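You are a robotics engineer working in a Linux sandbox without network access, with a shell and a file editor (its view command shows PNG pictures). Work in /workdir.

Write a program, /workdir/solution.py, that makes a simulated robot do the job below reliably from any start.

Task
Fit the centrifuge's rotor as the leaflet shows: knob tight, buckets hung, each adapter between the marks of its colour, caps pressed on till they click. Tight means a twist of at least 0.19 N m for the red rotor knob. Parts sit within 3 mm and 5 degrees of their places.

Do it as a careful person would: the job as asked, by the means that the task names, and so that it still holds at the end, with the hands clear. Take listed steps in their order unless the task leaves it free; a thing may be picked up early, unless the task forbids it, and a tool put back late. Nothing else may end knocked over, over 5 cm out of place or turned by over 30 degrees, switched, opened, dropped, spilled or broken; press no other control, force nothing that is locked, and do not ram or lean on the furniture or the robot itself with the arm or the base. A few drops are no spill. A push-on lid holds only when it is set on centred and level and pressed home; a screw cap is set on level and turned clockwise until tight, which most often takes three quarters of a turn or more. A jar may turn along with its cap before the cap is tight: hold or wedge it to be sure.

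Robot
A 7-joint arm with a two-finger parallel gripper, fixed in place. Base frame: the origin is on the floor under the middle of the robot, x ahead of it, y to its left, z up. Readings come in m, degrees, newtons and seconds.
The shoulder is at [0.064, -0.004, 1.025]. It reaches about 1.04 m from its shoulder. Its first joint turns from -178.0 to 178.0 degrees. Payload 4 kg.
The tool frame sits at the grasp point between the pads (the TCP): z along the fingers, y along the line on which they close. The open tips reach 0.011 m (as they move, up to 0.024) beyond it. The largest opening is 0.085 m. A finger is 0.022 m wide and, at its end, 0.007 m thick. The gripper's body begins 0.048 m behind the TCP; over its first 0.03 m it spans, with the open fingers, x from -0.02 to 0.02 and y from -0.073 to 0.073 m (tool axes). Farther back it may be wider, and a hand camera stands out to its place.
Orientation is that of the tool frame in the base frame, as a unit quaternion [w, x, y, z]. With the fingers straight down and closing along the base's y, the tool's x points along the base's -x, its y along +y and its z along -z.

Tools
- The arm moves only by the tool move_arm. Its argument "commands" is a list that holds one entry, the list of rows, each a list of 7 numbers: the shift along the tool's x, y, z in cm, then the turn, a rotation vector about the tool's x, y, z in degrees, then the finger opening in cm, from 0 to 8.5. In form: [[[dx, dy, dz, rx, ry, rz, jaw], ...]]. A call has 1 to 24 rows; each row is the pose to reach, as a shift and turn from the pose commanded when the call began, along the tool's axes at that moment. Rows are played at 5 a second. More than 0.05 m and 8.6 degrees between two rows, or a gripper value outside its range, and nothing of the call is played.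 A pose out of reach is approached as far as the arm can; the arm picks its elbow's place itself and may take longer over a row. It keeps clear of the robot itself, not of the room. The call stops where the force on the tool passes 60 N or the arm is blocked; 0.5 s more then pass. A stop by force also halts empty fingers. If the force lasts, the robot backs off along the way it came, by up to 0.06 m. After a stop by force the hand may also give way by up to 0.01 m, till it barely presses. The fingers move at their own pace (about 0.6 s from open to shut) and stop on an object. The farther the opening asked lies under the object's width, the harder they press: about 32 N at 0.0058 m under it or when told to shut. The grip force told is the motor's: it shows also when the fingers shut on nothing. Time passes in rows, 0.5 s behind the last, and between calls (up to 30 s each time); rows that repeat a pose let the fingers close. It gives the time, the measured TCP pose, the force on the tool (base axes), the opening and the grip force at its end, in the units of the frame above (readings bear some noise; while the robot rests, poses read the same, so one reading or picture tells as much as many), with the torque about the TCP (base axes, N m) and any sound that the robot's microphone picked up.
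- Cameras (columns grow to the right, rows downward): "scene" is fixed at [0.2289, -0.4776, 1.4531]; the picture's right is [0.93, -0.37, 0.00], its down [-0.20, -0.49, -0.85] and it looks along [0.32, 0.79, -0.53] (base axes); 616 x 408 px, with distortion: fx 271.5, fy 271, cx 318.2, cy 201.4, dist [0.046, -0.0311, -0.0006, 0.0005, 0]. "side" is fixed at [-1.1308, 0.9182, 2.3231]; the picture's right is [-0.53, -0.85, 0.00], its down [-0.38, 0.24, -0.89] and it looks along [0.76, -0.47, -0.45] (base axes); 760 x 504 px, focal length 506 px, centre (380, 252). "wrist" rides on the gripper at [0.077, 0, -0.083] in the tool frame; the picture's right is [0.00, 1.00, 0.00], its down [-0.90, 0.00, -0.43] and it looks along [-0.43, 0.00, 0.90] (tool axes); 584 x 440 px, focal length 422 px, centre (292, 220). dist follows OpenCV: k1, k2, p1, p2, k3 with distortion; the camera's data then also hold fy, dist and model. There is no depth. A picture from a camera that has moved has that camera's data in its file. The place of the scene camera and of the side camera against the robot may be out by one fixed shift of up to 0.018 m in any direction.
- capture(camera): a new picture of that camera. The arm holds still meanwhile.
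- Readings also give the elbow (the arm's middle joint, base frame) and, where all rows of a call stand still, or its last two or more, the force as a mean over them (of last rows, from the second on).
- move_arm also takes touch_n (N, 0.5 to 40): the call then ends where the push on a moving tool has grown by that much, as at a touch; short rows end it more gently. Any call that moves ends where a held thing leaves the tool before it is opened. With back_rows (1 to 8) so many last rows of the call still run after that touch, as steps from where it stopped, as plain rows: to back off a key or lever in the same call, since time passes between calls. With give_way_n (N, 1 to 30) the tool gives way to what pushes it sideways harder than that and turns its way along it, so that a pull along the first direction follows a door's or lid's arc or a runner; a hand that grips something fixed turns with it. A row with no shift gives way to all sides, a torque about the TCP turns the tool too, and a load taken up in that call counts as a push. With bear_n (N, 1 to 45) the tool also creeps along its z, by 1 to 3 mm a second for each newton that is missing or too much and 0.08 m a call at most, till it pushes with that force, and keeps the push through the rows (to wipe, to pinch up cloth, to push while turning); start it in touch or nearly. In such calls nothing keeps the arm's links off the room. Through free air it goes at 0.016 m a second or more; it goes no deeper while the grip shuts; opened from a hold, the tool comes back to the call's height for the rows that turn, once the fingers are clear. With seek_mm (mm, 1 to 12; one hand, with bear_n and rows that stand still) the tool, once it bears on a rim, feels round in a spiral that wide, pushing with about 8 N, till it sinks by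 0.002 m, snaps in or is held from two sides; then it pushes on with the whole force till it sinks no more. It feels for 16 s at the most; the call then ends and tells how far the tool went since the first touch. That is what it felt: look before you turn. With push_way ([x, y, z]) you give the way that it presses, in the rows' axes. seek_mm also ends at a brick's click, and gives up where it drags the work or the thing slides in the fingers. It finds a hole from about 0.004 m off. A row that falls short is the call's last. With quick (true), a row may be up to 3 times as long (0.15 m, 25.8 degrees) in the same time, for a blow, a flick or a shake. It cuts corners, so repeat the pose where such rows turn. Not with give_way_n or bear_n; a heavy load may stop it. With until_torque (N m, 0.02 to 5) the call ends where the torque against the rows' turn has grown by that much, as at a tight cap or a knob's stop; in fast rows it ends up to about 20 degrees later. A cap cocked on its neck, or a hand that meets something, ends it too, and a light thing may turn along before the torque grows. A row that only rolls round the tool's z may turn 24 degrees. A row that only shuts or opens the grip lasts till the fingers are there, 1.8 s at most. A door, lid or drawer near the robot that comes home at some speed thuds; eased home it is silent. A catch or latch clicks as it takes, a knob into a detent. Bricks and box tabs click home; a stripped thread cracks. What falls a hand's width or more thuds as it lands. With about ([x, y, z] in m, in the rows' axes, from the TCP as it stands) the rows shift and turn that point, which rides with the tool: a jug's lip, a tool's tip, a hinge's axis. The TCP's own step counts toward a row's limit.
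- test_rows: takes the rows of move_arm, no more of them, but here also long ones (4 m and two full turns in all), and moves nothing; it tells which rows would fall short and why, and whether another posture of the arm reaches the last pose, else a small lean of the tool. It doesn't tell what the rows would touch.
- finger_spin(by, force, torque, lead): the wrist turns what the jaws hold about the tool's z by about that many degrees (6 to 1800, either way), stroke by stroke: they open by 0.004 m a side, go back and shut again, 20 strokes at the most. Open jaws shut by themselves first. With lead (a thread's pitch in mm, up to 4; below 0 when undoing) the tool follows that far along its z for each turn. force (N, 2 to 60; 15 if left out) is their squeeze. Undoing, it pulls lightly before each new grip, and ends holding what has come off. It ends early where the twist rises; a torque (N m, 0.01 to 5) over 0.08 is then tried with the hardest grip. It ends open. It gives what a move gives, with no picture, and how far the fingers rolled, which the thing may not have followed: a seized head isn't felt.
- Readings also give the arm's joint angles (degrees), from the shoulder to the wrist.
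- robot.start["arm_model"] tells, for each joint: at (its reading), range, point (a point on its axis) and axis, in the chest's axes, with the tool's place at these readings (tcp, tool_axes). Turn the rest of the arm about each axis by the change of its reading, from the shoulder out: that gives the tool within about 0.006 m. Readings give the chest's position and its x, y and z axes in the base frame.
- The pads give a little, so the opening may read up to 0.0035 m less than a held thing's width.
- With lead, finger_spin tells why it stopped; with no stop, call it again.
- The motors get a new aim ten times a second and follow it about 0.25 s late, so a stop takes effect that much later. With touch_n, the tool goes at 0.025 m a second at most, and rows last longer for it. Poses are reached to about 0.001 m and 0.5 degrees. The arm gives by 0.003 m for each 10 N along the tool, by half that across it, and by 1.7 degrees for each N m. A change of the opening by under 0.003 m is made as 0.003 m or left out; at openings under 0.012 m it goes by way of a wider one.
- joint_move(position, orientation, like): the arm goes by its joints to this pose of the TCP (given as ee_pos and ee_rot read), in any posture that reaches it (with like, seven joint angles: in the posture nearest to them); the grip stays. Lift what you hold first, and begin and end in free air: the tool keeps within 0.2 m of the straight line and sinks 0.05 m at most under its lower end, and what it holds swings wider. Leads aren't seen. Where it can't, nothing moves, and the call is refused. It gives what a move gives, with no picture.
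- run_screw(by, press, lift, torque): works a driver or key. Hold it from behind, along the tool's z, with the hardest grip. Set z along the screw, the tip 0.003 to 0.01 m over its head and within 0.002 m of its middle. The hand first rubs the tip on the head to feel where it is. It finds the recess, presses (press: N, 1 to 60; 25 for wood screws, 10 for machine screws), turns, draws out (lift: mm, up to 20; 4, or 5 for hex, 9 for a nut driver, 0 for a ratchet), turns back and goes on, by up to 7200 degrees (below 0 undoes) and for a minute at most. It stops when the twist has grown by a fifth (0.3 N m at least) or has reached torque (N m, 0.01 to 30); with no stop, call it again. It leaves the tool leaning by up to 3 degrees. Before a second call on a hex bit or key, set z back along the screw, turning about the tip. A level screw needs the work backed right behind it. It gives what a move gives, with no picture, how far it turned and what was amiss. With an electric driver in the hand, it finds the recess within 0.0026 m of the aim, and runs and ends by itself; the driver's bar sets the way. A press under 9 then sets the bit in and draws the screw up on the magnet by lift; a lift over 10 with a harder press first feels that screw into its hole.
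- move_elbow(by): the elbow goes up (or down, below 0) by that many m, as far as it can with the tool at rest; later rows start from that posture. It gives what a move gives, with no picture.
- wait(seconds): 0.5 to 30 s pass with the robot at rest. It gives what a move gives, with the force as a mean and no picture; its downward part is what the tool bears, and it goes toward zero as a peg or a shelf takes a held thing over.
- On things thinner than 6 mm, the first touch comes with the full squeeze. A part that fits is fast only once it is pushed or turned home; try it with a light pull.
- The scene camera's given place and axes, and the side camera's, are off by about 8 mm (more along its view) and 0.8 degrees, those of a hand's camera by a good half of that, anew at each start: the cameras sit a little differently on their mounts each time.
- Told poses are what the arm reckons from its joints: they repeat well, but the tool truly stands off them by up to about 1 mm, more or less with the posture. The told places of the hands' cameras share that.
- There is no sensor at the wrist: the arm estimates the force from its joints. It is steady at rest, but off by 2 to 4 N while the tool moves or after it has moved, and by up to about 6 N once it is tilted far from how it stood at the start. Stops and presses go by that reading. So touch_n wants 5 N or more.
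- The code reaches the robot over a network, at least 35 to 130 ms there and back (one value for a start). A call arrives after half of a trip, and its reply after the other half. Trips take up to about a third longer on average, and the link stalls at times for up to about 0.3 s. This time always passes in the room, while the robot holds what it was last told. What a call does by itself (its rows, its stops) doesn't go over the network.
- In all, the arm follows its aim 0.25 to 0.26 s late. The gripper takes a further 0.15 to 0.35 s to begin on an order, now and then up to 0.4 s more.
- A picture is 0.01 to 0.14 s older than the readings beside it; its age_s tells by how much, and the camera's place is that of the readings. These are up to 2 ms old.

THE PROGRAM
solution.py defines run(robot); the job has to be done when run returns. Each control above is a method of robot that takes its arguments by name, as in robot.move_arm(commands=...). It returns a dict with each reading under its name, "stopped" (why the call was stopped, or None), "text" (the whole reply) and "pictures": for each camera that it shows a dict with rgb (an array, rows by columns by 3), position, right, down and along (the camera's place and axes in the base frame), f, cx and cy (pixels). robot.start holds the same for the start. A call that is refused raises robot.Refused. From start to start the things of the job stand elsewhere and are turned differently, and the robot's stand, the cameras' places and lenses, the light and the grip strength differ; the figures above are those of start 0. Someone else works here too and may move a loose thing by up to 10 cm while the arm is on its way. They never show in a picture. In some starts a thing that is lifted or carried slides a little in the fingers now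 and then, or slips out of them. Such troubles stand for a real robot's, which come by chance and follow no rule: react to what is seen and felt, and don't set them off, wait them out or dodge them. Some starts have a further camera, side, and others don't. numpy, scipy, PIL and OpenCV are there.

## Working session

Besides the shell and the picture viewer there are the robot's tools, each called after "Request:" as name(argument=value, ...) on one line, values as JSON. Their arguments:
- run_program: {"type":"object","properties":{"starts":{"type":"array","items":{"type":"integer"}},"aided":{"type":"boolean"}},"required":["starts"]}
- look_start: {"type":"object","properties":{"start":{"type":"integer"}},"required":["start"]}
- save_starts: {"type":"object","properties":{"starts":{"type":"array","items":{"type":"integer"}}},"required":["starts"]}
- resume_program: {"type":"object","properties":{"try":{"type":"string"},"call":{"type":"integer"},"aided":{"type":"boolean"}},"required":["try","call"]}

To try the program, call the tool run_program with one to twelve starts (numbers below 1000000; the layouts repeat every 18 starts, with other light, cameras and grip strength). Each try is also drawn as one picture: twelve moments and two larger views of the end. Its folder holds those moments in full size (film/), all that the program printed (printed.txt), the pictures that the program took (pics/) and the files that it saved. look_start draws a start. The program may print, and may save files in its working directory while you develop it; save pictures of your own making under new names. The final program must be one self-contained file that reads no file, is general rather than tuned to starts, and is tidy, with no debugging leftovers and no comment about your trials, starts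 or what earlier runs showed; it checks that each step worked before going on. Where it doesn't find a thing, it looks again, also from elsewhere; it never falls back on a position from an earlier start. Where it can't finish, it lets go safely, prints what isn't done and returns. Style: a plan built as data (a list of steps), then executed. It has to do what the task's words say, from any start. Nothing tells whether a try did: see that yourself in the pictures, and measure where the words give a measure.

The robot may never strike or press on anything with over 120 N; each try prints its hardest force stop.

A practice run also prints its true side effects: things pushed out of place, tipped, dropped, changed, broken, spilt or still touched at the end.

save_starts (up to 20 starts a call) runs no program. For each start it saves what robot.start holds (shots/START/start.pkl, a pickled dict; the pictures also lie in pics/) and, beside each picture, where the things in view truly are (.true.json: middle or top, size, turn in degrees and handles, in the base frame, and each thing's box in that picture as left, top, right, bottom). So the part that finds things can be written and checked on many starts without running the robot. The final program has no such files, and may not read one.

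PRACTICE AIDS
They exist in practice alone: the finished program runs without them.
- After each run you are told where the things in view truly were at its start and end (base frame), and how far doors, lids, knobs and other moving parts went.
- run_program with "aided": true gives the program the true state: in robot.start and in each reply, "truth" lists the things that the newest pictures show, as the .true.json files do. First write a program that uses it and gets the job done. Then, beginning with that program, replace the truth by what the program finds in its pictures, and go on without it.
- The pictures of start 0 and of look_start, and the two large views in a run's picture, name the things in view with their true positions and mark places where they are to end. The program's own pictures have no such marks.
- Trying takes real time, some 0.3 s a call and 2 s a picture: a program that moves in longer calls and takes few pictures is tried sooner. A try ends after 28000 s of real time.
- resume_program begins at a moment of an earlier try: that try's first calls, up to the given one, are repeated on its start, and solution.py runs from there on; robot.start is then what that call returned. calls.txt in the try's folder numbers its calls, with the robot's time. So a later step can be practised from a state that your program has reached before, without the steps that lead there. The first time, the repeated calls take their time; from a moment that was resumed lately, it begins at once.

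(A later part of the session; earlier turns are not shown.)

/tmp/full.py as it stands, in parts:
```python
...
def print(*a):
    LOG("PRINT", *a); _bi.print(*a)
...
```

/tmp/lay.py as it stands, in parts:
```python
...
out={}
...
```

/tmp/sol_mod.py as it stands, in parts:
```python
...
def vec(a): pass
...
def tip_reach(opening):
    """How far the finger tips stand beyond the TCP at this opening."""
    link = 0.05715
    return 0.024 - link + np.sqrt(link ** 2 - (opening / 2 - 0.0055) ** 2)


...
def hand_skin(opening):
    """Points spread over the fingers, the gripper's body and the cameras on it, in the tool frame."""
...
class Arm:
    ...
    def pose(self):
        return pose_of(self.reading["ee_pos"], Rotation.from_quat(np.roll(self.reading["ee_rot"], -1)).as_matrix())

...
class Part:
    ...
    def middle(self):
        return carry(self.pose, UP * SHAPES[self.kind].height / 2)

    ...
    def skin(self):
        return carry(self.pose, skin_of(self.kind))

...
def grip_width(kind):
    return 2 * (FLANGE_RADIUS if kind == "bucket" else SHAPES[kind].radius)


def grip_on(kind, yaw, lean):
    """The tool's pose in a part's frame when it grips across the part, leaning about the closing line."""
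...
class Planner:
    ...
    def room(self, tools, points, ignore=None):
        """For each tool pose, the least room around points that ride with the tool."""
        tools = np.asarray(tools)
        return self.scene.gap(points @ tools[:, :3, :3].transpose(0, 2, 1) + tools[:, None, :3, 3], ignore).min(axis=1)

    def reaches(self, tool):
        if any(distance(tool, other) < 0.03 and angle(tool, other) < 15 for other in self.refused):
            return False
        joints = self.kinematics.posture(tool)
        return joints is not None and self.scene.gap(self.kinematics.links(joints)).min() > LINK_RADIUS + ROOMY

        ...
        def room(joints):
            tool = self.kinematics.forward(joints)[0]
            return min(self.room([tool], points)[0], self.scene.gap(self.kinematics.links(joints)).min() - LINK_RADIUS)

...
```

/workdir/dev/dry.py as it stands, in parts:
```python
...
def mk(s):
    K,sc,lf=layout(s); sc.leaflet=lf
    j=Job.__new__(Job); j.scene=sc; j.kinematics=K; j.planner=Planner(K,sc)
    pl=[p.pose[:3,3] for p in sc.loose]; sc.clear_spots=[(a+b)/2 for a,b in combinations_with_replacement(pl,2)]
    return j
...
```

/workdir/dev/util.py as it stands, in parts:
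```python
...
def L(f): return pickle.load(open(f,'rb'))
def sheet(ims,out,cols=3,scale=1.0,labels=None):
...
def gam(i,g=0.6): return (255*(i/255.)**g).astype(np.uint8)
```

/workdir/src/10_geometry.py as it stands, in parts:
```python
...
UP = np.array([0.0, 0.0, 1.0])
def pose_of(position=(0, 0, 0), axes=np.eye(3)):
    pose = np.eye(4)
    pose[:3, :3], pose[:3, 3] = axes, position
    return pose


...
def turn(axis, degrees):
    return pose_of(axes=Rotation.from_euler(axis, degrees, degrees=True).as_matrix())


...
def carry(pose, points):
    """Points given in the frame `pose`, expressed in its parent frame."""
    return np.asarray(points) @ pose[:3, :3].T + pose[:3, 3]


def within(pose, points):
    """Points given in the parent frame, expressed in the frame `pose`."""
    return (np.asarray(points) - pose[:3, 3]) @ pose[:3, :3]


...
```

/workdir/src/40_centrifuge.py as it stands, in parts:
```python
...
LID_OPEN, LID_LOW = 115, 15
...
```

```bash
cd /workdir && for f in dev/trace.py dev/state.py dev/lib.py dev/lay.py dev/dry.py dev/show.py dev/lg.sh dev/build.sh dev/ed.py; do echo "### $f"; cat $f; done; ls; ls tries runs 2>/dev/null | head -50
```

```text
### dev/trace.py


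# ---- development tracing (not part of the final program)
import pickle as _pk, builtins as _bi, time as _time, traceback as _tb
np.set_printoptions(precision=4, suppress=True, linewidth=200)
_log = open("log.txt", "w")
def LOG(*a):
    _bi.print(*a, file=_log); _log.flush()
def print(*a):
    LOG("PRINT", *a); _bi.print(*a)
def vec(T): return np.r_[T[:3,3]*1000,np.degrees(Rotation.from_matrix(T[:3,:3]).as_rotvec())].round(1)
class _Spy:
    def __init__(s, r): s._r = r; s.start = r.start; s.Refused = r.Refused; s.n = 0; s.last = r.start
    def __getattr__(s, name):
        def call(**kw):
            s.n += 1
            r = getattr(s._r, name)(**kw)
            if name == "capture":
                d = dict(r["pictures"][kw["camera"]]); d["w"] = s.last["grip_width"]; d["truth"] = r.get("truth")
                d["rgb"] = cv2.imencode(".png", np.ascontiguousarray(d["rgb"]))[1]; d.update(_state())
                _pk.dump(d, open("%04d.pkl" % s.n, "wb")); LOG(s.n, "capture", [f.name for f in _tb.extract_stack()[-5:-2]])
            else:
                s.last = r
                LOG(s.n, name, {k: v for k, v in kw.items() if k not in ("commands", "position", "orientation", "like")} or "", "t", r["t"], r["ee_pos"], "F", r["force"], "M", r["moment"][2], "w", r["grip_width"], "q", [round(x) for x in r["joint angles"]], r.get("heard") or "", (r["stopped"] or "")[:60])
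            return r
        return call
_job = [None]
def _state():
    j = _job[0]; sc = j.scene; P = lambda p: p and (p.kind, p.pose)
    return dict(mount=j.mount, aim=j.arm.aim, holding=j.arm.holding, jaw=j.arm.jaw, q=j.arm.joints, held=P(j.held), clicked=set(j.clicked), step=_step[0],
                scene=sc and dict(centrifuge=sc.centrifuge, wanted=dict(sc.wanted), loose=[P(p) for p in sc.loose], fitted={k: P(p) for k, p in sc.fitted.items()}, clear_spots=sc.clear_spots))
_init = Job.__init__
def _init2(self, robot): _init(self, robot); _job[0] = self
Job.__init__ = _init2
_step = [None]; _LOG = LOG
def LOG(*a):
    if a[0] == "STEP": _step[0] = a[1]
    _LOG(*a)
def _wrap(cls, name, after):
    f = getattr(cls, name)
    def g(self, *a, **k):
        r = f(self, *a, **k); after(self, r, *a); return r
    g.__name__ = name
    setattr(cls, name, g)
_wrap(Job, "look_at_held", lambda j, r, *a: LOG("   held", j.held.kind, "in cf", vec(inv(j.scene.centrifuge) @ r), "in hand", (j.held.middle * 1000).round(1), np.degrees(j.held.pose[:2, 2]).round(1)))
_wrap(Scene, "notice", lambda s, r, *a: LOG("   loose", " ".join("%s(%d,%d%s)" % (p.kind[:3], *(within(s.centrifuge, p.middle)[:2] * 1000), "" if tilt(p.pose) < 3 else " t%d" % tilt(p.pose)) for p in s.loose), "missing", dict(s.missing())))
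_wrap(Planner, "transfer", lambda p, g, part, *a: LOG("   grasp", part.kind, (within(p.scene.centrifuge, part.middle) * 1000).round(), g and "merit %.1f lean %.0f twist %.0f open %.3f away %s" % (g.merit, 180 - tilt(g.tool), p.twist(g.tool), g.opening, g.away.round(2))))
_run = run
def run(robot):
    t = _time.process_time(); spy = _Spy(robot)
    try: _run(spy)
    except Exception: LOG(_tb.format_exc()); raise
    finally: _bi.print("calls", spy.n, "cpu", round(_time.process_time() - t))
### dev/state.py
"""state.py RUN N : prints code that restores the job state of that capture"""
import sys; sys.path.insert(0,'/workdir/dev')
from util import *
import base64
d=L(f'/workdir/runs/{sys.argv[1]}/{int(sys.argv[2]):04d}.pkl')
keep={k:d.get(k) for k in('mount','holding','jaw','held','clicked','scene','tight')}
def plain(o):
    if isinstance(o,np.ndarray): return 'np.array(%r)'%o.round(7).tolist()
    if isinstance(o,dict): return '{'+','.join(plain(k)+':'+plain(v) for k,v in o.items())+'}'
    if isinstance(o,tuple): return '('+''.join(plain(x)+',' for x in o)+')'
    if isinstance(o,list): return '['+','.join(map(plain,o))+']'
    if isinstance(o,np.generic): return repr(o.item())
    return repr(o)
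print('_D='+plain(keep))
print('''
def _restore(j):
    s=_D['scene']; j.mount=_D['mount']; j.clicked=_D['clicked']; j.tight=_D['tight'] if _D['tight'] is not None else ('knob',None) in s['fitted']
    sc=j.scene=Scene(s['centrifuge'],s['wanted']); sc.loose=[Part(*p) for p in s['loose']]; sc.fitted={k:Part(*p) for k,p in s['fitted'].items()}
    for k,v in s.items():
        if k not in('centrifuge','wanted','loose','fitted'): setattr(sc,k,v)
    j.planner=Planner(j.kinematics,sc); j.arm.jaw=_D['jaw']; j.arm.holding=_D['holding']; j.held=_D['held'] and Part(*_D['held'])
    return j
_init3=Job.__init__
def _init4(self,robot): _init3(self,robot); _restore(self)
Job.__init__=_init4
''')
### dev/lib.py
import glob,sys
sys.path.insert(0,'/workdir/dev')
from util import *
SRC='def LOG(*a): pass\ndef vec(a): pass\n'+''.join(open(f).read() for f in sorted(glob.glob('/workdir/src/*.py')))
open('/tmp/sol_mod.py','w').write(SRC)
sys.path.insert(0,'/tmp'); sys.dont_write_bytecode=True
import sol_mod
from sol_mod import *
np.set_printoptions(precision=4,suppress=True,linewidth=170)
def V(f,mount=np.eye(4)):
    d=L(f); v=View(d,d['w'],mount); v.d=d; v.name=f.split('/')[-1]; return v
def draw(v,items,scale=1):
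    im=cv2.resize(v.d['rgb'],None,fx=scale,fy=scale,interpolation=cv2.INTER_CUBIC)
    for outline,pose in items:
        for e in outline(v,pose):
            P=carry(pose,e.points)
            for u,ok in zip(v.project(P),v.shows(P)):
                cv2.circle(im,tuple(int(x) for x in np.clip(np.round(((u+.5)*scale-.5)*16),-1e6,1e6)),12,(255,0,255) if ok else (255,128,0),-1,cv2.LINE_AA,4)
    return im
def vec(T): return np.r_[T[:3,3]*1000,np.degrees(Rotation.from_matrix(T[:3,:3]).as_rotvec())].round(2)
KIND={'rotor':'rotor','rotor bucket':'bucket','green bucket cap':'cap','blue tube adapter':'blue adapter','yellow tube adapter':'yellow adapter','red rotor knob':'knob'}
def W(f):
    """view + scene from a traced run"""
    d=L(f); d['rgb']=cv2.imdecode(d['rgb'],1); v=View(d,d['w'],d['mount']); v.d=d; v.name=f.split('/')[-1][:-4]
    s=d['scene']; v.scene=None
    if s:
        sc=v.scene=Scene(s['centrifuge'],Counter(s['wanted']).elements()); sc.loose=[Part(*p) for p in s['loose']]; sc.fitted={k:Part(*p) for k,p in s['fitted'].items()}; [setattr(sc,k,x) for k,x in s.items() if k not in('centrifuge','wanted','loose','fitted')]
    return v
### dev/lay.py
import sys; sys.path.insert(0,'/workdir/dev')
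from lib import *
D=L('/workdir/dev/layouts.pkl')
def layout(s):
    T,cf=D[s]; K=Kinematics(L(f'/workdir/shots/{s}/start.pkl'))
    sc=Scene(cf,[st.arguments[0] for st in PLAN if st.action is Job.fit])
    sc.loose=[Part(KIND[x['name']],pose_of(np.r_[x['centre'][:2],cf[2,3]])@turn('z',x['yaw'])) for x in T if x['name'] in KIND]
    lf=[pose_of(np.r_[x['centre'][:2],cf[2,3]])@turn('z',x['yaw']+90)@shift(-.0965) for x in T if x['name']=='leaflet']
    return K,sc,(lf or [None])[0]
### dev/dry.py
"""dry planning of whole job on true layouts"""
import sys; sys.path.insert(0,'/workdir/dev')
from lay import *
import time
def mk(s):
    K,sc,lf=layout(s); sc.leaflet=lf
    j=Job.__new__(Job); j.scene=sc; j.kinematics=K; j.planner=Planner(K,sc)
    pl=[p.pose[:3,3] for p in sc.loose]; sc.clear_spots=[(a+b)/2 for a,b in combinations_with_replacement(pl,2)]
    return j
def dry(j,kinds=None):
    sc,P=j.scene,j.planner; out=[]
    for kind in kinds or [st.arguments[0] for st in PLAN if st.action is Job.fit]:
        for att in range(6):
            goals=j.places_for(kind); parts=[p for p in sc.loose if p.kind==kind]
            gs=[g for g in [P.transfer(p,goals) for p in parts if tilt(p.pose)<20] if g]
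            if gs:
                g=max(gs,key=lambda g:g.merit+40*min(0,within(sc.centrifuge,g.part.middle)[0])); c=P.inward(g); sc.loose.remove(g.part)
                goal=P.best_goal(kind,inv(g.tool)@g.part.pose,goals); sc.fitted[kind,goal.seat]=Part(kind,goal.pose)
                x=within(sc.centrifuge,g.part.middle)[0]; x2=x+(c[-2]-c[0])[:3,3]@sc.centrifuge[:3,0]
                out.append('%s%.0f/%.0f'%(kind[:2],g.merit,180-tilt(g.tool))+('[%.0f>%.0f]'%(x*100,x2*100) if x<-.06 else '')); break
            state={}
            def take(g): state['g']=g; sc.loose.remove(g.part)
            def aside():
                g=state['g']
                for st in('upright','lying','inverted'):
                    goal=P.best_goal(g.part.kind,inv(g.tool)@g.part.pose,P.bench_places(g.part,st))
                    if goal: break
                sc.loose.append(Part(g.part.kind,goal.pose)); out.append('REGRIP(%s %.0f/%.0f %s)'%(g.part.kind[:2],g.merit,180-tilt(g.tool),st)); sc.lid=LID_OPEN
            def drag(t,pull): t.part.pose=shift(*pull)@t.part.pose; out.append('DRAG(%.0f/%.0f %s)'%(t.merit,180-tilt(t.tool),(pull@sc.centrifuge[:3,:2]*100).round()))
            def lid(a): sc.lid=a; out.append('LID')
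            j.take,j.put_aside,j.drag,j.swing_lid=take,aside,drag,lid
            try: j.free_up(parts)
            except Setback: out.append('FAIL '+kind); return out
        else: out.append('LOOP '+kind); return out
    return out
if __name__=='__main__':
  for s in map(int,sys.argv[1:]):
    t=time.time(); j=mk(s)
    lk=[j.planner.reaches(j.above(0.2, 0.35, span, 0, slant)) for span in (0.58, 0.52) for slant in (-20, -28, -36)]
    print(s,''.join('x' if a else '.' for a in lk),' '.join(dry(j)),round(time.time()-t),flush=True)
### dev/show.py
import sys; sys.path.insert(0,'/workdir/dev')
from lib import *
ims=[];lab=[];run=None
for a in sys.argv[1:]:
    if '_' in a: run=a; continue
    v=W(f'/workdir/runs/{run}/{int(a):04d}.pkl'); ims.append(gam(v.d['rgb'],.8)); lab.append(run+' '+a)
sheet(ims,'/workdir/v/a.png',min(3,len(ims)),1.0,lab)
### dev/lg.sh
#!/bin/bash
# lg.sh RUN from to : compact log between call numbers
awk -v a=$2 -v b=$3 '/^[0-9]+ /{n=$1} n>=a && n<=b' /workdir/runs/$1/log.txt | sed -e 's/ q \[[^]]*\]//' -e "s/{'touch_n': 7}/touch/" -e 's/: the force on the tool.*//' -e 's/ t [0-9.]* / /' -e 's/  */ /g' -e "s/capture .*/cap/" | cut -c1-${4:-170}
### dev/build.sh
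#!/bin/bash
cd /workdir; cat src/*.py dev/trace.py "$@" > solution.py; python -m pyflakes solution.py 2>/dev/null | head; python -c "compile(open('solution.py').read(),'s','exec')"; wc -l solution.py
### dev/ed.py
import glob
def _find(old):
    fs=[f for f in sorted(glob.glob('/workdir/src/*.py')) if old in open(f).read()]
    assert len(fs)==1 and open(fs[0]).read().count(old)==1,(fs,old)
    return fs[0],open(fs[0]).read()
def rep(old,new):
    f,s=_find(old); open(f,'w').write(s.replace(old,new))
def span(a,b,new):
    f,s=_find(a); i=s.index(a); j=s.index(b,i+1) if b else len(s); open(f,'w').write(s[:i]+new+s[j:])
dev
pics
runs
shots
solution.py
src
start0
v
runs:
002_start0
003_start0
004_start0
005_start0
006_start0
007_start0
008_start1
008_start2
008_start3
008_start4
008_start5
008_start6
009_start0
010_start3
010_start5
011_start3
012_start10
012_start11
012_start5
012_start7
012_start8
012_start9
013_start11
013_start12
013_start13
013_start14
013_start5
013_start7
013_start8
013_start9
014_start7
015_start7
016_start11
017_start11
```

View /workdir/start0/pics/000_scene.png

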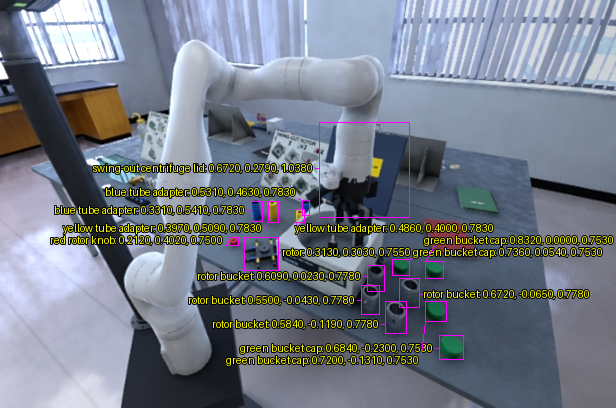

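```bash
cd /workdir && cat > /tmp/a.py <<'E'
import sys; sys.path.insert(0,'/workdir/dev')
from dry import *
for s in (5,11,7,12,14,17,1,10,16):
    j=mk(s); sc=j.scene
    print(s,'shoulder',(within(sc.centrifuge,j.kinematics.points[1])*1000).round(), 'leaflet', sc.leaflet is not None and vec(inv(sc.centrifuge)@sc.leaflet))
    print('   ',' '.join('%s(%d,%d)'%(p.kind[:3],*(within(sc.centrifuge,p.middle)[:2]*1000)) for p in sc.loose))
K=j.kinematics
print(K.points,K.axes,K.limits,K.tool)
E
OMP_NUM_THREADS=1 python /tmp/a.py; ls runs/013_start12 | head -30; ls runs/013_start12/film
```

```text
5 shoulder [-498.   13.  285.] leaflet [251.12 264.89  -0.    -0.     0.    -1.55]
    rot(-80,237) buc(-151,-219) buc(-148,-313) blu(163,300) buc(-30,-194) yel(111,391) buc(-39,-292) blu(-16,416) kno(-118,399) cap(145,-199) cap(66,-300) cap(-104,-394) cap(66,-417) yel(203,115)
11 shoulder [-535.   44.  285.] leaflet [179.57 408.25   0.     0.    -0.   -18.93]
    rot(-92,226) buc(-140,-164) buc(-114,-254) blu(38,253) buc(-47,-160) yel(58,389) buc(-2,-253) blu(-4,405) kno(-138,373) cap(186,-188) cap(141,-284) cap(-144,-408) cap(16,-343) yel(187,89)
7 shoulder [-465.   27.  285.] leaflet [198.7  407.42   0.     0.     0.     4.43]
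    rot(-60,249) buc(-141,-224) yel(96,213) buc(-124,-294) blu(113,294) buc(-51,-212) yel(106,377) buc(-6,-294) blu(-16,433) kno(-141,423) cap(169,-180) cap(58,-159) cap(-114,-379) cap(6,-427)
12 shoulder [-551.  137.  285.] leaflet [192.03 402.25   0.     0.    -0.    -4.65]
    rot(-79,246) buc(-147,-179) yel(128,247) buc(-117,-292) blu(65,273) buc(-35,-185) yel(134,321) buc(-25,-283) blu(45,389) kno(-134,428) cap(189,-160) cap(48,-203) cap(-151,-396) cap(71,-303)
14 shoulder [-470.  151.  285.] leaflet [231.97 308.41   0.     0.     0.   -14.36]
    rot(-95,238) buc(-136,-192) yel(122,196) buc(-118,-271) blu(61,220) buc(-20,-199) yel(45,383) buc(-18,-292) blu(50,295) kno(-13,388) cap(200,-132) cap(81,-305) cap(-118,-398) cap(44,-419)
17 shoulder [-462.  183.  285.] leaflet False
    rot(-85,226) buc(-110,-185) yel(106,210) buc(-116,-290) blu(79,277) buc(-12,-192) yel(82,346) buc(-23,-264) blu(11,406) kno(-121,386) cap(181,-137) cap(85,-278) cap(-113,-419) cap(5,-377)
1 shoulder [-519.    8.  285.] leaflet False
    rot(-65,240) buc(-110,-211) yel(140,227) buc(-113,-302) blu(77,212) buc(-6,-208) yel(67,400) buc(-30,-296) blu(-23,413) kno(-107,417) cap(184,-170) cap(65,-291) cap(-84,-409) cap(58,-384)
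10 shoulder [-489.  109.  284.] leaflet [319.14 368.7    0.    -0.    -0.    -3.17]
    rot(-85,210) buc(-103,-204) yel(110,217) buc(-120,-279) blu(88,280) buc(-13,-174) yel(175,262) buc(-8,-248) blu(-28,355) kno(-100,420) cap(213,-157) cap(118,-283) cap(-83,-366) cap(96,-380)
16 shoulder [-530.  135.  285.] leaflet False
    rot(-75,220) buc(-153,-213) yel(144,217) buc(-112,-293) blu(124,300) buc(-61,-209) yel(73,402) buc(0,-307) blu(-58,347) kno(-94,433) cap(118,-213) cap(182,-299) cap(-122,-368) cap(59,-420)
[[ 0.0601  0.      0.8966]
 [ 0.0634 -0.0042  1.025 ]
 [ 0.1186  0.0315  1.225 ]
 [ 0.1652  0.0767  1.4252]
 [ 0.3024  0.2293  1.3881]
 [ 0.3743  0.3047  1.3691]
 [ 0.3744  0.3049  1.2017]] [[ 0.      0.      1.    ]
 [-0.6226  0.7825  0.    ]
 [-0.2432 -0.1935 -0.9505]
 [-0.7168  0.6961  0.0417]
 [-0.68   -0.711   0.1792]
 [-0.7227  0.6912 -0.0005]
 [-0.0011 -0.0005  1.    ]] [[-175.  175.]
 [-126.  126.]
 [-175.  175.]
 [   2.  145.]
 [-175.  175.]
 [-117.  117.]
 [-175.  175.]] [[-1.     -0.0002  0.0011  0.3745]
 [-0.0002  1.      0.0005  0.305 ]
 [-0.0011  0.0005 -1.      1.0596]
 [ 0.      0.      0.      1.    ]]
0002.pkl
0004.pkl
0006.pkl
0008.pkl
0010.pkl
0012.pkl
0014.pkl
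0016.pkl
0019.pkl
0021.pkl
0023.pkl
0027.pkl
0029.pkl
0031.pkl
0033.pkl
0038.pkl
0040.pkl
0043.pkl
0045.pkl
0047.pkl
0051.pkl
0053.pkl
0055.pkl
0057.pkl
0062.pkl
0064.pkl
0083.pkl
0085.pkl
0088.pkl
0090.pkl
00_0s.png
01_32s.png
02_50s.png
03_73s.png
04_98s.png
05_193s.png
06_300s.png
07_376s.png
08_472s.png
09_587s.png
10_694s.png
11_832s.png
```

```bash
cd /workdir && cat > /tmp/a.py <<'E'
import sys; sys.path.insert(0,'/workdir/dev')
from dry import *
for s in (7,12,14,17,1,10,11):
    j=mk(s); sc=j.scene; P=j.planner
    caps=[p for p in sc.loose if p.kind=='cap']; part=max(caps,key=lambda p:within(sc.centrifuge,p.middle)[0]); sc.loose=[part]
    top=np.r_[part.middle[:2],part.skin[:,2].max()]
    hand = hand_skin(0.0)[hand_skin(0.0)[:, 2] < tip_reach(0) - 0.001]
    res=[];tools=[];keys=[]
    for az,lean,yaw in product(range(0,360,10),range(0,61,10),range(0,360,15)):
        axes=(sc.centrifuge@turn('z',az)@turn('y',180+lean)@turn('z',yaw))[:3,:3]
        corner = np.r_[-np.sign(axes[2, :2].round(3)) * (0.011, 0.007), tip_reach(0)]
        tools.append(pose_of(top-axes@corner,axes)); keys.append((az,lean,yaw))
    tools=np.array(tools)
    ok=[norm(carry(t,-.31*UP)-j.kinematics.points[1])<.725 for t in tools]
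    tools=tools[ok]; keys=np.array(keys)[ok]
    rooms=np.concatenate([P.room(tools[i:i+200],hand,part) for i in range(0,len(tools),200)])
    n=0; out=[]
    for i in np.argsort(-np.minimum(rooms,.02)+keys[:,1]*1e-4):
        if P.reaches(tools[i]):
            out.append((*keys[i].tolist(),round(rooms[i]*1000))); n+=1
            if n>5: break
    print(s,(within(sc.centrifuge,part.middle)*1000).round(),out)
E
OMP_NUM_THREADS=1 python /tmp/a.py
```

```text
7 [ 170. -181.   13.] [(300, 10, 135, 20), (240, 10, 75, 24), (250, 10, 90, 22), (220, 10, 60, 20), (280, 10, 120, 20), (230, 10, 75, 20)]
12 [ 189. -161.   13.] [(210, 50, 75, 20), (220, 50, 90, 24), (220, 60, 90, 21), (210, 60, 75, 22), (220, 50, 105, 17), (220, 50, 135, 17)]
14 [ 200. -133.   13.] [(230, 60, 90, 21), (230, 60, 75, 21), (230, 50, 75, 19), (230, 50, 90, 13), (230, 40, 75, 12), (220, 60, 75, 12)]
17 [ 181. -137.   13.] [(230, 50, 90, 17), (230, 60, 90, 12), (230, 50, 75, 10), (220, 60, 90, 8), (230, 40, 90, 5), (230, 30, 75, 4)]
1 [ 184. -171.   13.] [(230, 20, 75, 24), (240, 20, 75, 26), (220, 20, 60, 20), (240, 20, 90, 20), (240, 30, 255, 26), (230, 30, 75, 24)]
10 [ 214. -157.   13.] [(230, 30, 60, 28), (230, 40, 135, 21), (230, 40, 60, 24), (230, 40, 90, 25), (230, 40, 75, 36), (230, 40, 240, 24)]
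11 [ 187. -189.   13.] [(200, 20, 45, 23), (210, 20, 60, 29), (210, 20, 75, 24), (220, 20, 90, 21), (220, 20, 60, 26), (220, 20, 150, 20)]
```

```bash
cd /workdir && cat > /tmp/a.py <<'E'
import sys; sys.path.insert(0,'/workdir/dev')
from dry import *
for s,kind in ((5,'yellow adapter'),(11,'yellow adapter'),(12,'cap'),(14,'cap'),(17,'cap'),(7,'cap'),(11,'cap')):
  for lid in (LID_LOW,LID_OPEN):
    j=mk(s); sc=j.scene; P=j.planner; sc.lid=lid
    caps=[p for p in sc.loose if p.kind==kind]; part=max(caps,key=lambda p:within(sc.centrifuge,p.middle)[0]); sc.loose=[part]
    keys=np.array(list(product(range(0,360,5),range(-60,61,3))))
    tools=np.array([pose_of(part.pose[:3,3],sc.centrifuge[:3,:3])@grip_on(kind,*k) for k in keys])
    d=np.array([norm(carry(t,-.31*UP)-j.kinematics.points[1]) for t in tools]); ok=d<.733
    tools=tools[ok]; keys=keys[ok]; d=d[ok]
    hand=hand_skin(grip_width(kind)+.008)
    rooms=np.concatenate([P.room(tools[i:i+200],hand,part) for i in range(0,len(tools),200)])
    out=[(*keys[i].tolist(),round(rooms[i]*1000),round(d[i]*1000),int(P.reaches(tools[i]))) for i in np.argsort(-rooms)[:6]]
    print(s,lid,(within(sc.centrifuge,part.middle)*1000).round(),out)
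E
OMP_NUM_THREADS=1 python /tmp/a.py; ls runs/017_start11 runs/017_start11/film
```

```text
5 15 [204. 116.  43.] [(225, -3, 17, 733, 0), (150, -3, 16, 732, 0), (145, -3, 14, 731, 0), (220, 0, 13, 719, 1), (225, 0, 13, 719, 1), (215, 0, 12, 719, 1)]
5 115 [204. 116.  43.] [(285, -60, 7, 732, 0), (105, 60, 7, 732, 0), (285, -57, 5, 729, 0), (105, 57, 5, 729, 0), (285, -54, 2, 727, 1), (105, 54, 2, 727, 1)]
11 15 [187.  90.  43.] [(180, 3, 1, 717, 1), (185, 3, 1, 717, 1), (175, 3, 1, 717, 1), (205, 3, 0, 718, 1), (190, 3, 0, 717, 1), (170, 3, 0, 717, 1)]
11 115 [187.  90.  43.] [(0, -15, -10, 650, 0), (180, 30, -11, 568, 0), (325, -18, -11, 657, 0), (145, 18, -11, 657, 0), (180, 15, -11, 650, 0), (290, -21, -12, 707, 0)]
12 15 [ 189. -161.   13.] [(185, 15, -3, 725, 0), (220, 54, -3, 717, 0), (220, 51, -3, 717, 0), (220, 57, -4, 717, 0), (215, 60, -5, 694, 1), (220, 60, -5, 718, 0)]
12 115 [ 189. -161.   13.] [(220, 54, -3, 717, 0), (220, 51, -3, 717, 0), (220, 57, -4, 717, 0), (215, 60, -5, 694, 1), (220, 60, -5, 718, 0), (40, -48, -5, 718, 0)]
14 15 [ 200. -133.   13.] [(130, 0, 16, 729, 0), (125, 0, 15, 729, 0), (210, 0, 14, 729, 0), (135, 0, 13, 729, 0), (130, 3, 12, 714, 0), (140, 0, 11, 729, 0)]
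14 115 [ 200. -133.   13.] [(130, 0, 16, 729, 0), (125, 0, 15, 729, 0), (210, 0, 14, 729, 0), (135, 0, 13, 729, 0), (130, 3, 11, 714, 0), (140, 0, 11, 729, 0)]
17 15 [ 181. -137.   13.] [(120, 0, 4, 720, 0), (200, -3, 3, 732, 0), (205, -3, 3, 731, 0), (115, 0, 2, 720, 0), (200, 0, 2, 720, 0), (110, -3, 1, 732, 0)]
17 115 [ 181. -137.   13.] [(200, -3, 3, 732, 0), (205, -3, 3, 731, 0), (110, -3, 1, 732, 0), (200, 0, 0, 720, 0), (125, 0, 0, 720, 0), (115, 0, 0, 720, 0)]
7 15 [ 170. -181.   13.] [(175, -9, 23, 718, 1), (120, -15, 23, 733, 0), (125, -12, 23, 724, 0), (130, -12, 23, 727, 0), (115, -15, 23, 728, 0), (120, -12, 22, 720, 0)]
7 115 [ 170. -181.   13.] [(175, -9, 23, 718, 0), (120, -15, 23, 733, 0), (125, -12, 23, 724, 0), (130, -12, 23, 727, 0), (115, -15, 23, 728, 0), (120, -12, 22, 720, 0)]
11 15 [ 187. -189.   13.] [(170, 6, 20, 727, 0), (175, 6, 20, 727, 0), (180, 6, 20, 728, 0), (165, 6, 19, 726, 0), (175, 9, 16, 711, 0), (55, -24, 16, 731, 0)]
11 115 [ 187. -189.   13.] [(165, 6, 17, 726, 0), (170, 6, 16, 727, 0), (175, 6, 16, 727, 0), (55, -24, 16, 731, 0), (235, 27, 16, 729, 0), (55, -27, 16, 729, 0)]
runs/017_start11:
0003.pkl
0005.pkl
0015.pkl
0025.pkl
calls.txt
film
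film.png
log.txt
pics
printed.txt
solution.py

runs/017_start11/film:
00_623s.png
01_623s.png
02_623s.png
03_658s.png
04_658s.png
05_658s.png
06_658s.png
07_658s.png
08_658s.png
09_679s.png
10_679s.png
11_679s.png
```

```bash
cd /workdir && python - <<'E'
import cv2,numpy as np
a=cv2.imread('runs/017_start11/film/03_658s.png'); print(a.shape)
cv2.imwrite('v/a.png',cv2.resize(a,None,fx=1.6,fy=1.6,interpolation=cv2.INTER_CUBIC))
E
ls shots/11 shots/11/pics; cat dev/util.py
```

```text
(400, 640, 3)
shots/11:
pics
start.pkl

shots/11/pics:
000_scene.json
000_scene.png
000_scene.true.json
000_wrist.json
000_wrist.png
000_wrist.true.json
import pickle,glob,numpy as np,cv2
from PIL import Image
def L(f): return pickle.load(open(f,'rb'))
def sheet(ims,out,cols=3,scale=1.0,labels=None):
    ims=[cv2.resize(np.ascontiguousarray(i),None,fx=scale,fy=scale,interpolation=cv2.INTER_CUBIC if scale>=1 else cv2.INTER_AREA) for i in ims]
    h=max(i.shape[0] for i in ims); w=max(i.shape[1] for i in ims)
    rows=(len(ims)+cols-1)//cols
    W=np.zeros((rows*h,cols*w,3),np.uint8)
    for k,i in enumerate(ims):
        if i.ndim==2: i=np.dstack([i]*3)
        i=i.copy()
        if labels: cv2.putText(i,str(labels[k]),(4,14),0,0.5,(255,255,0),1)
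        W[(k//cols)*h:(k//cols)*h+i.shape[0],(k%cols)*w:(k%cols)*w+i.shape[1]]=i
    Image.fromarray(W).save(out)
def gam(i,g=0.6): return (255*(i/255.)**g).astype(np.uint8)
```

View /workdir/v/a.png

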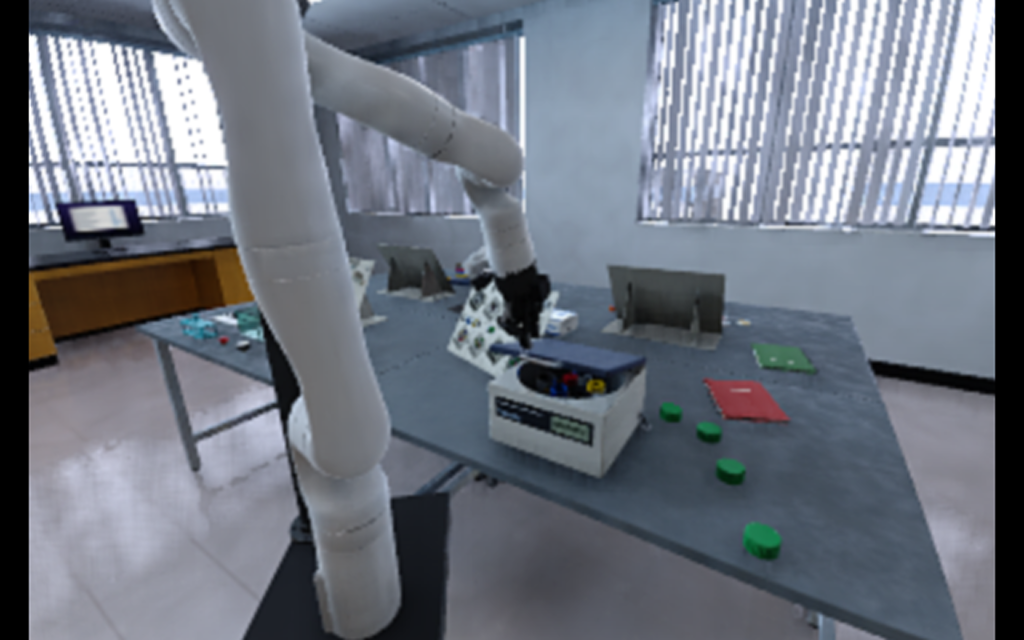

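```bash
cd /workdir && cat > /tmp/a.py <<'E'
import sys; sys.path.insert(0,'/workdir/dev')
from lib import *
ims=[];lab=[]
for s in range(18):
    st=L(f'shots/{s}/start.pkl'); p=st['pictures']['scene']
    T=pose_of(st['ee_pos'],Rotation.from_quat(np.roll(st['ee_rot'],-1)).as_matrix())
    C=pose_of(p['position'],np.c_[p['right'],p['down'],p['along']])
    c=within(C,carry(T,[0,0,-.09])); u=c[:2]/c[2]*p['f']+[p['cx'],p['cy']]; r=.14*p['f']/c[2]
    if not(0<u[0]<616 and 20<u[1]<400): continue
    im=cv2.getRectSubPix(np.ascontiguousarray(p['rgb']),(int(2*r),int(2*r)),tuple(u.tolist()))
    ims.append(gam(cv2.resize(im,(300,300),interpolation=cv2.INTER_CUBIC),.6)); lab.append('%d %s'%(s,within(T,C[:3,3]).round(2)))
sheet(ims,'v/a.png',5,1,lab)
E
OMP_NUM_THREADS=1 python /tmp/a.py
```

```text
(no output)
```

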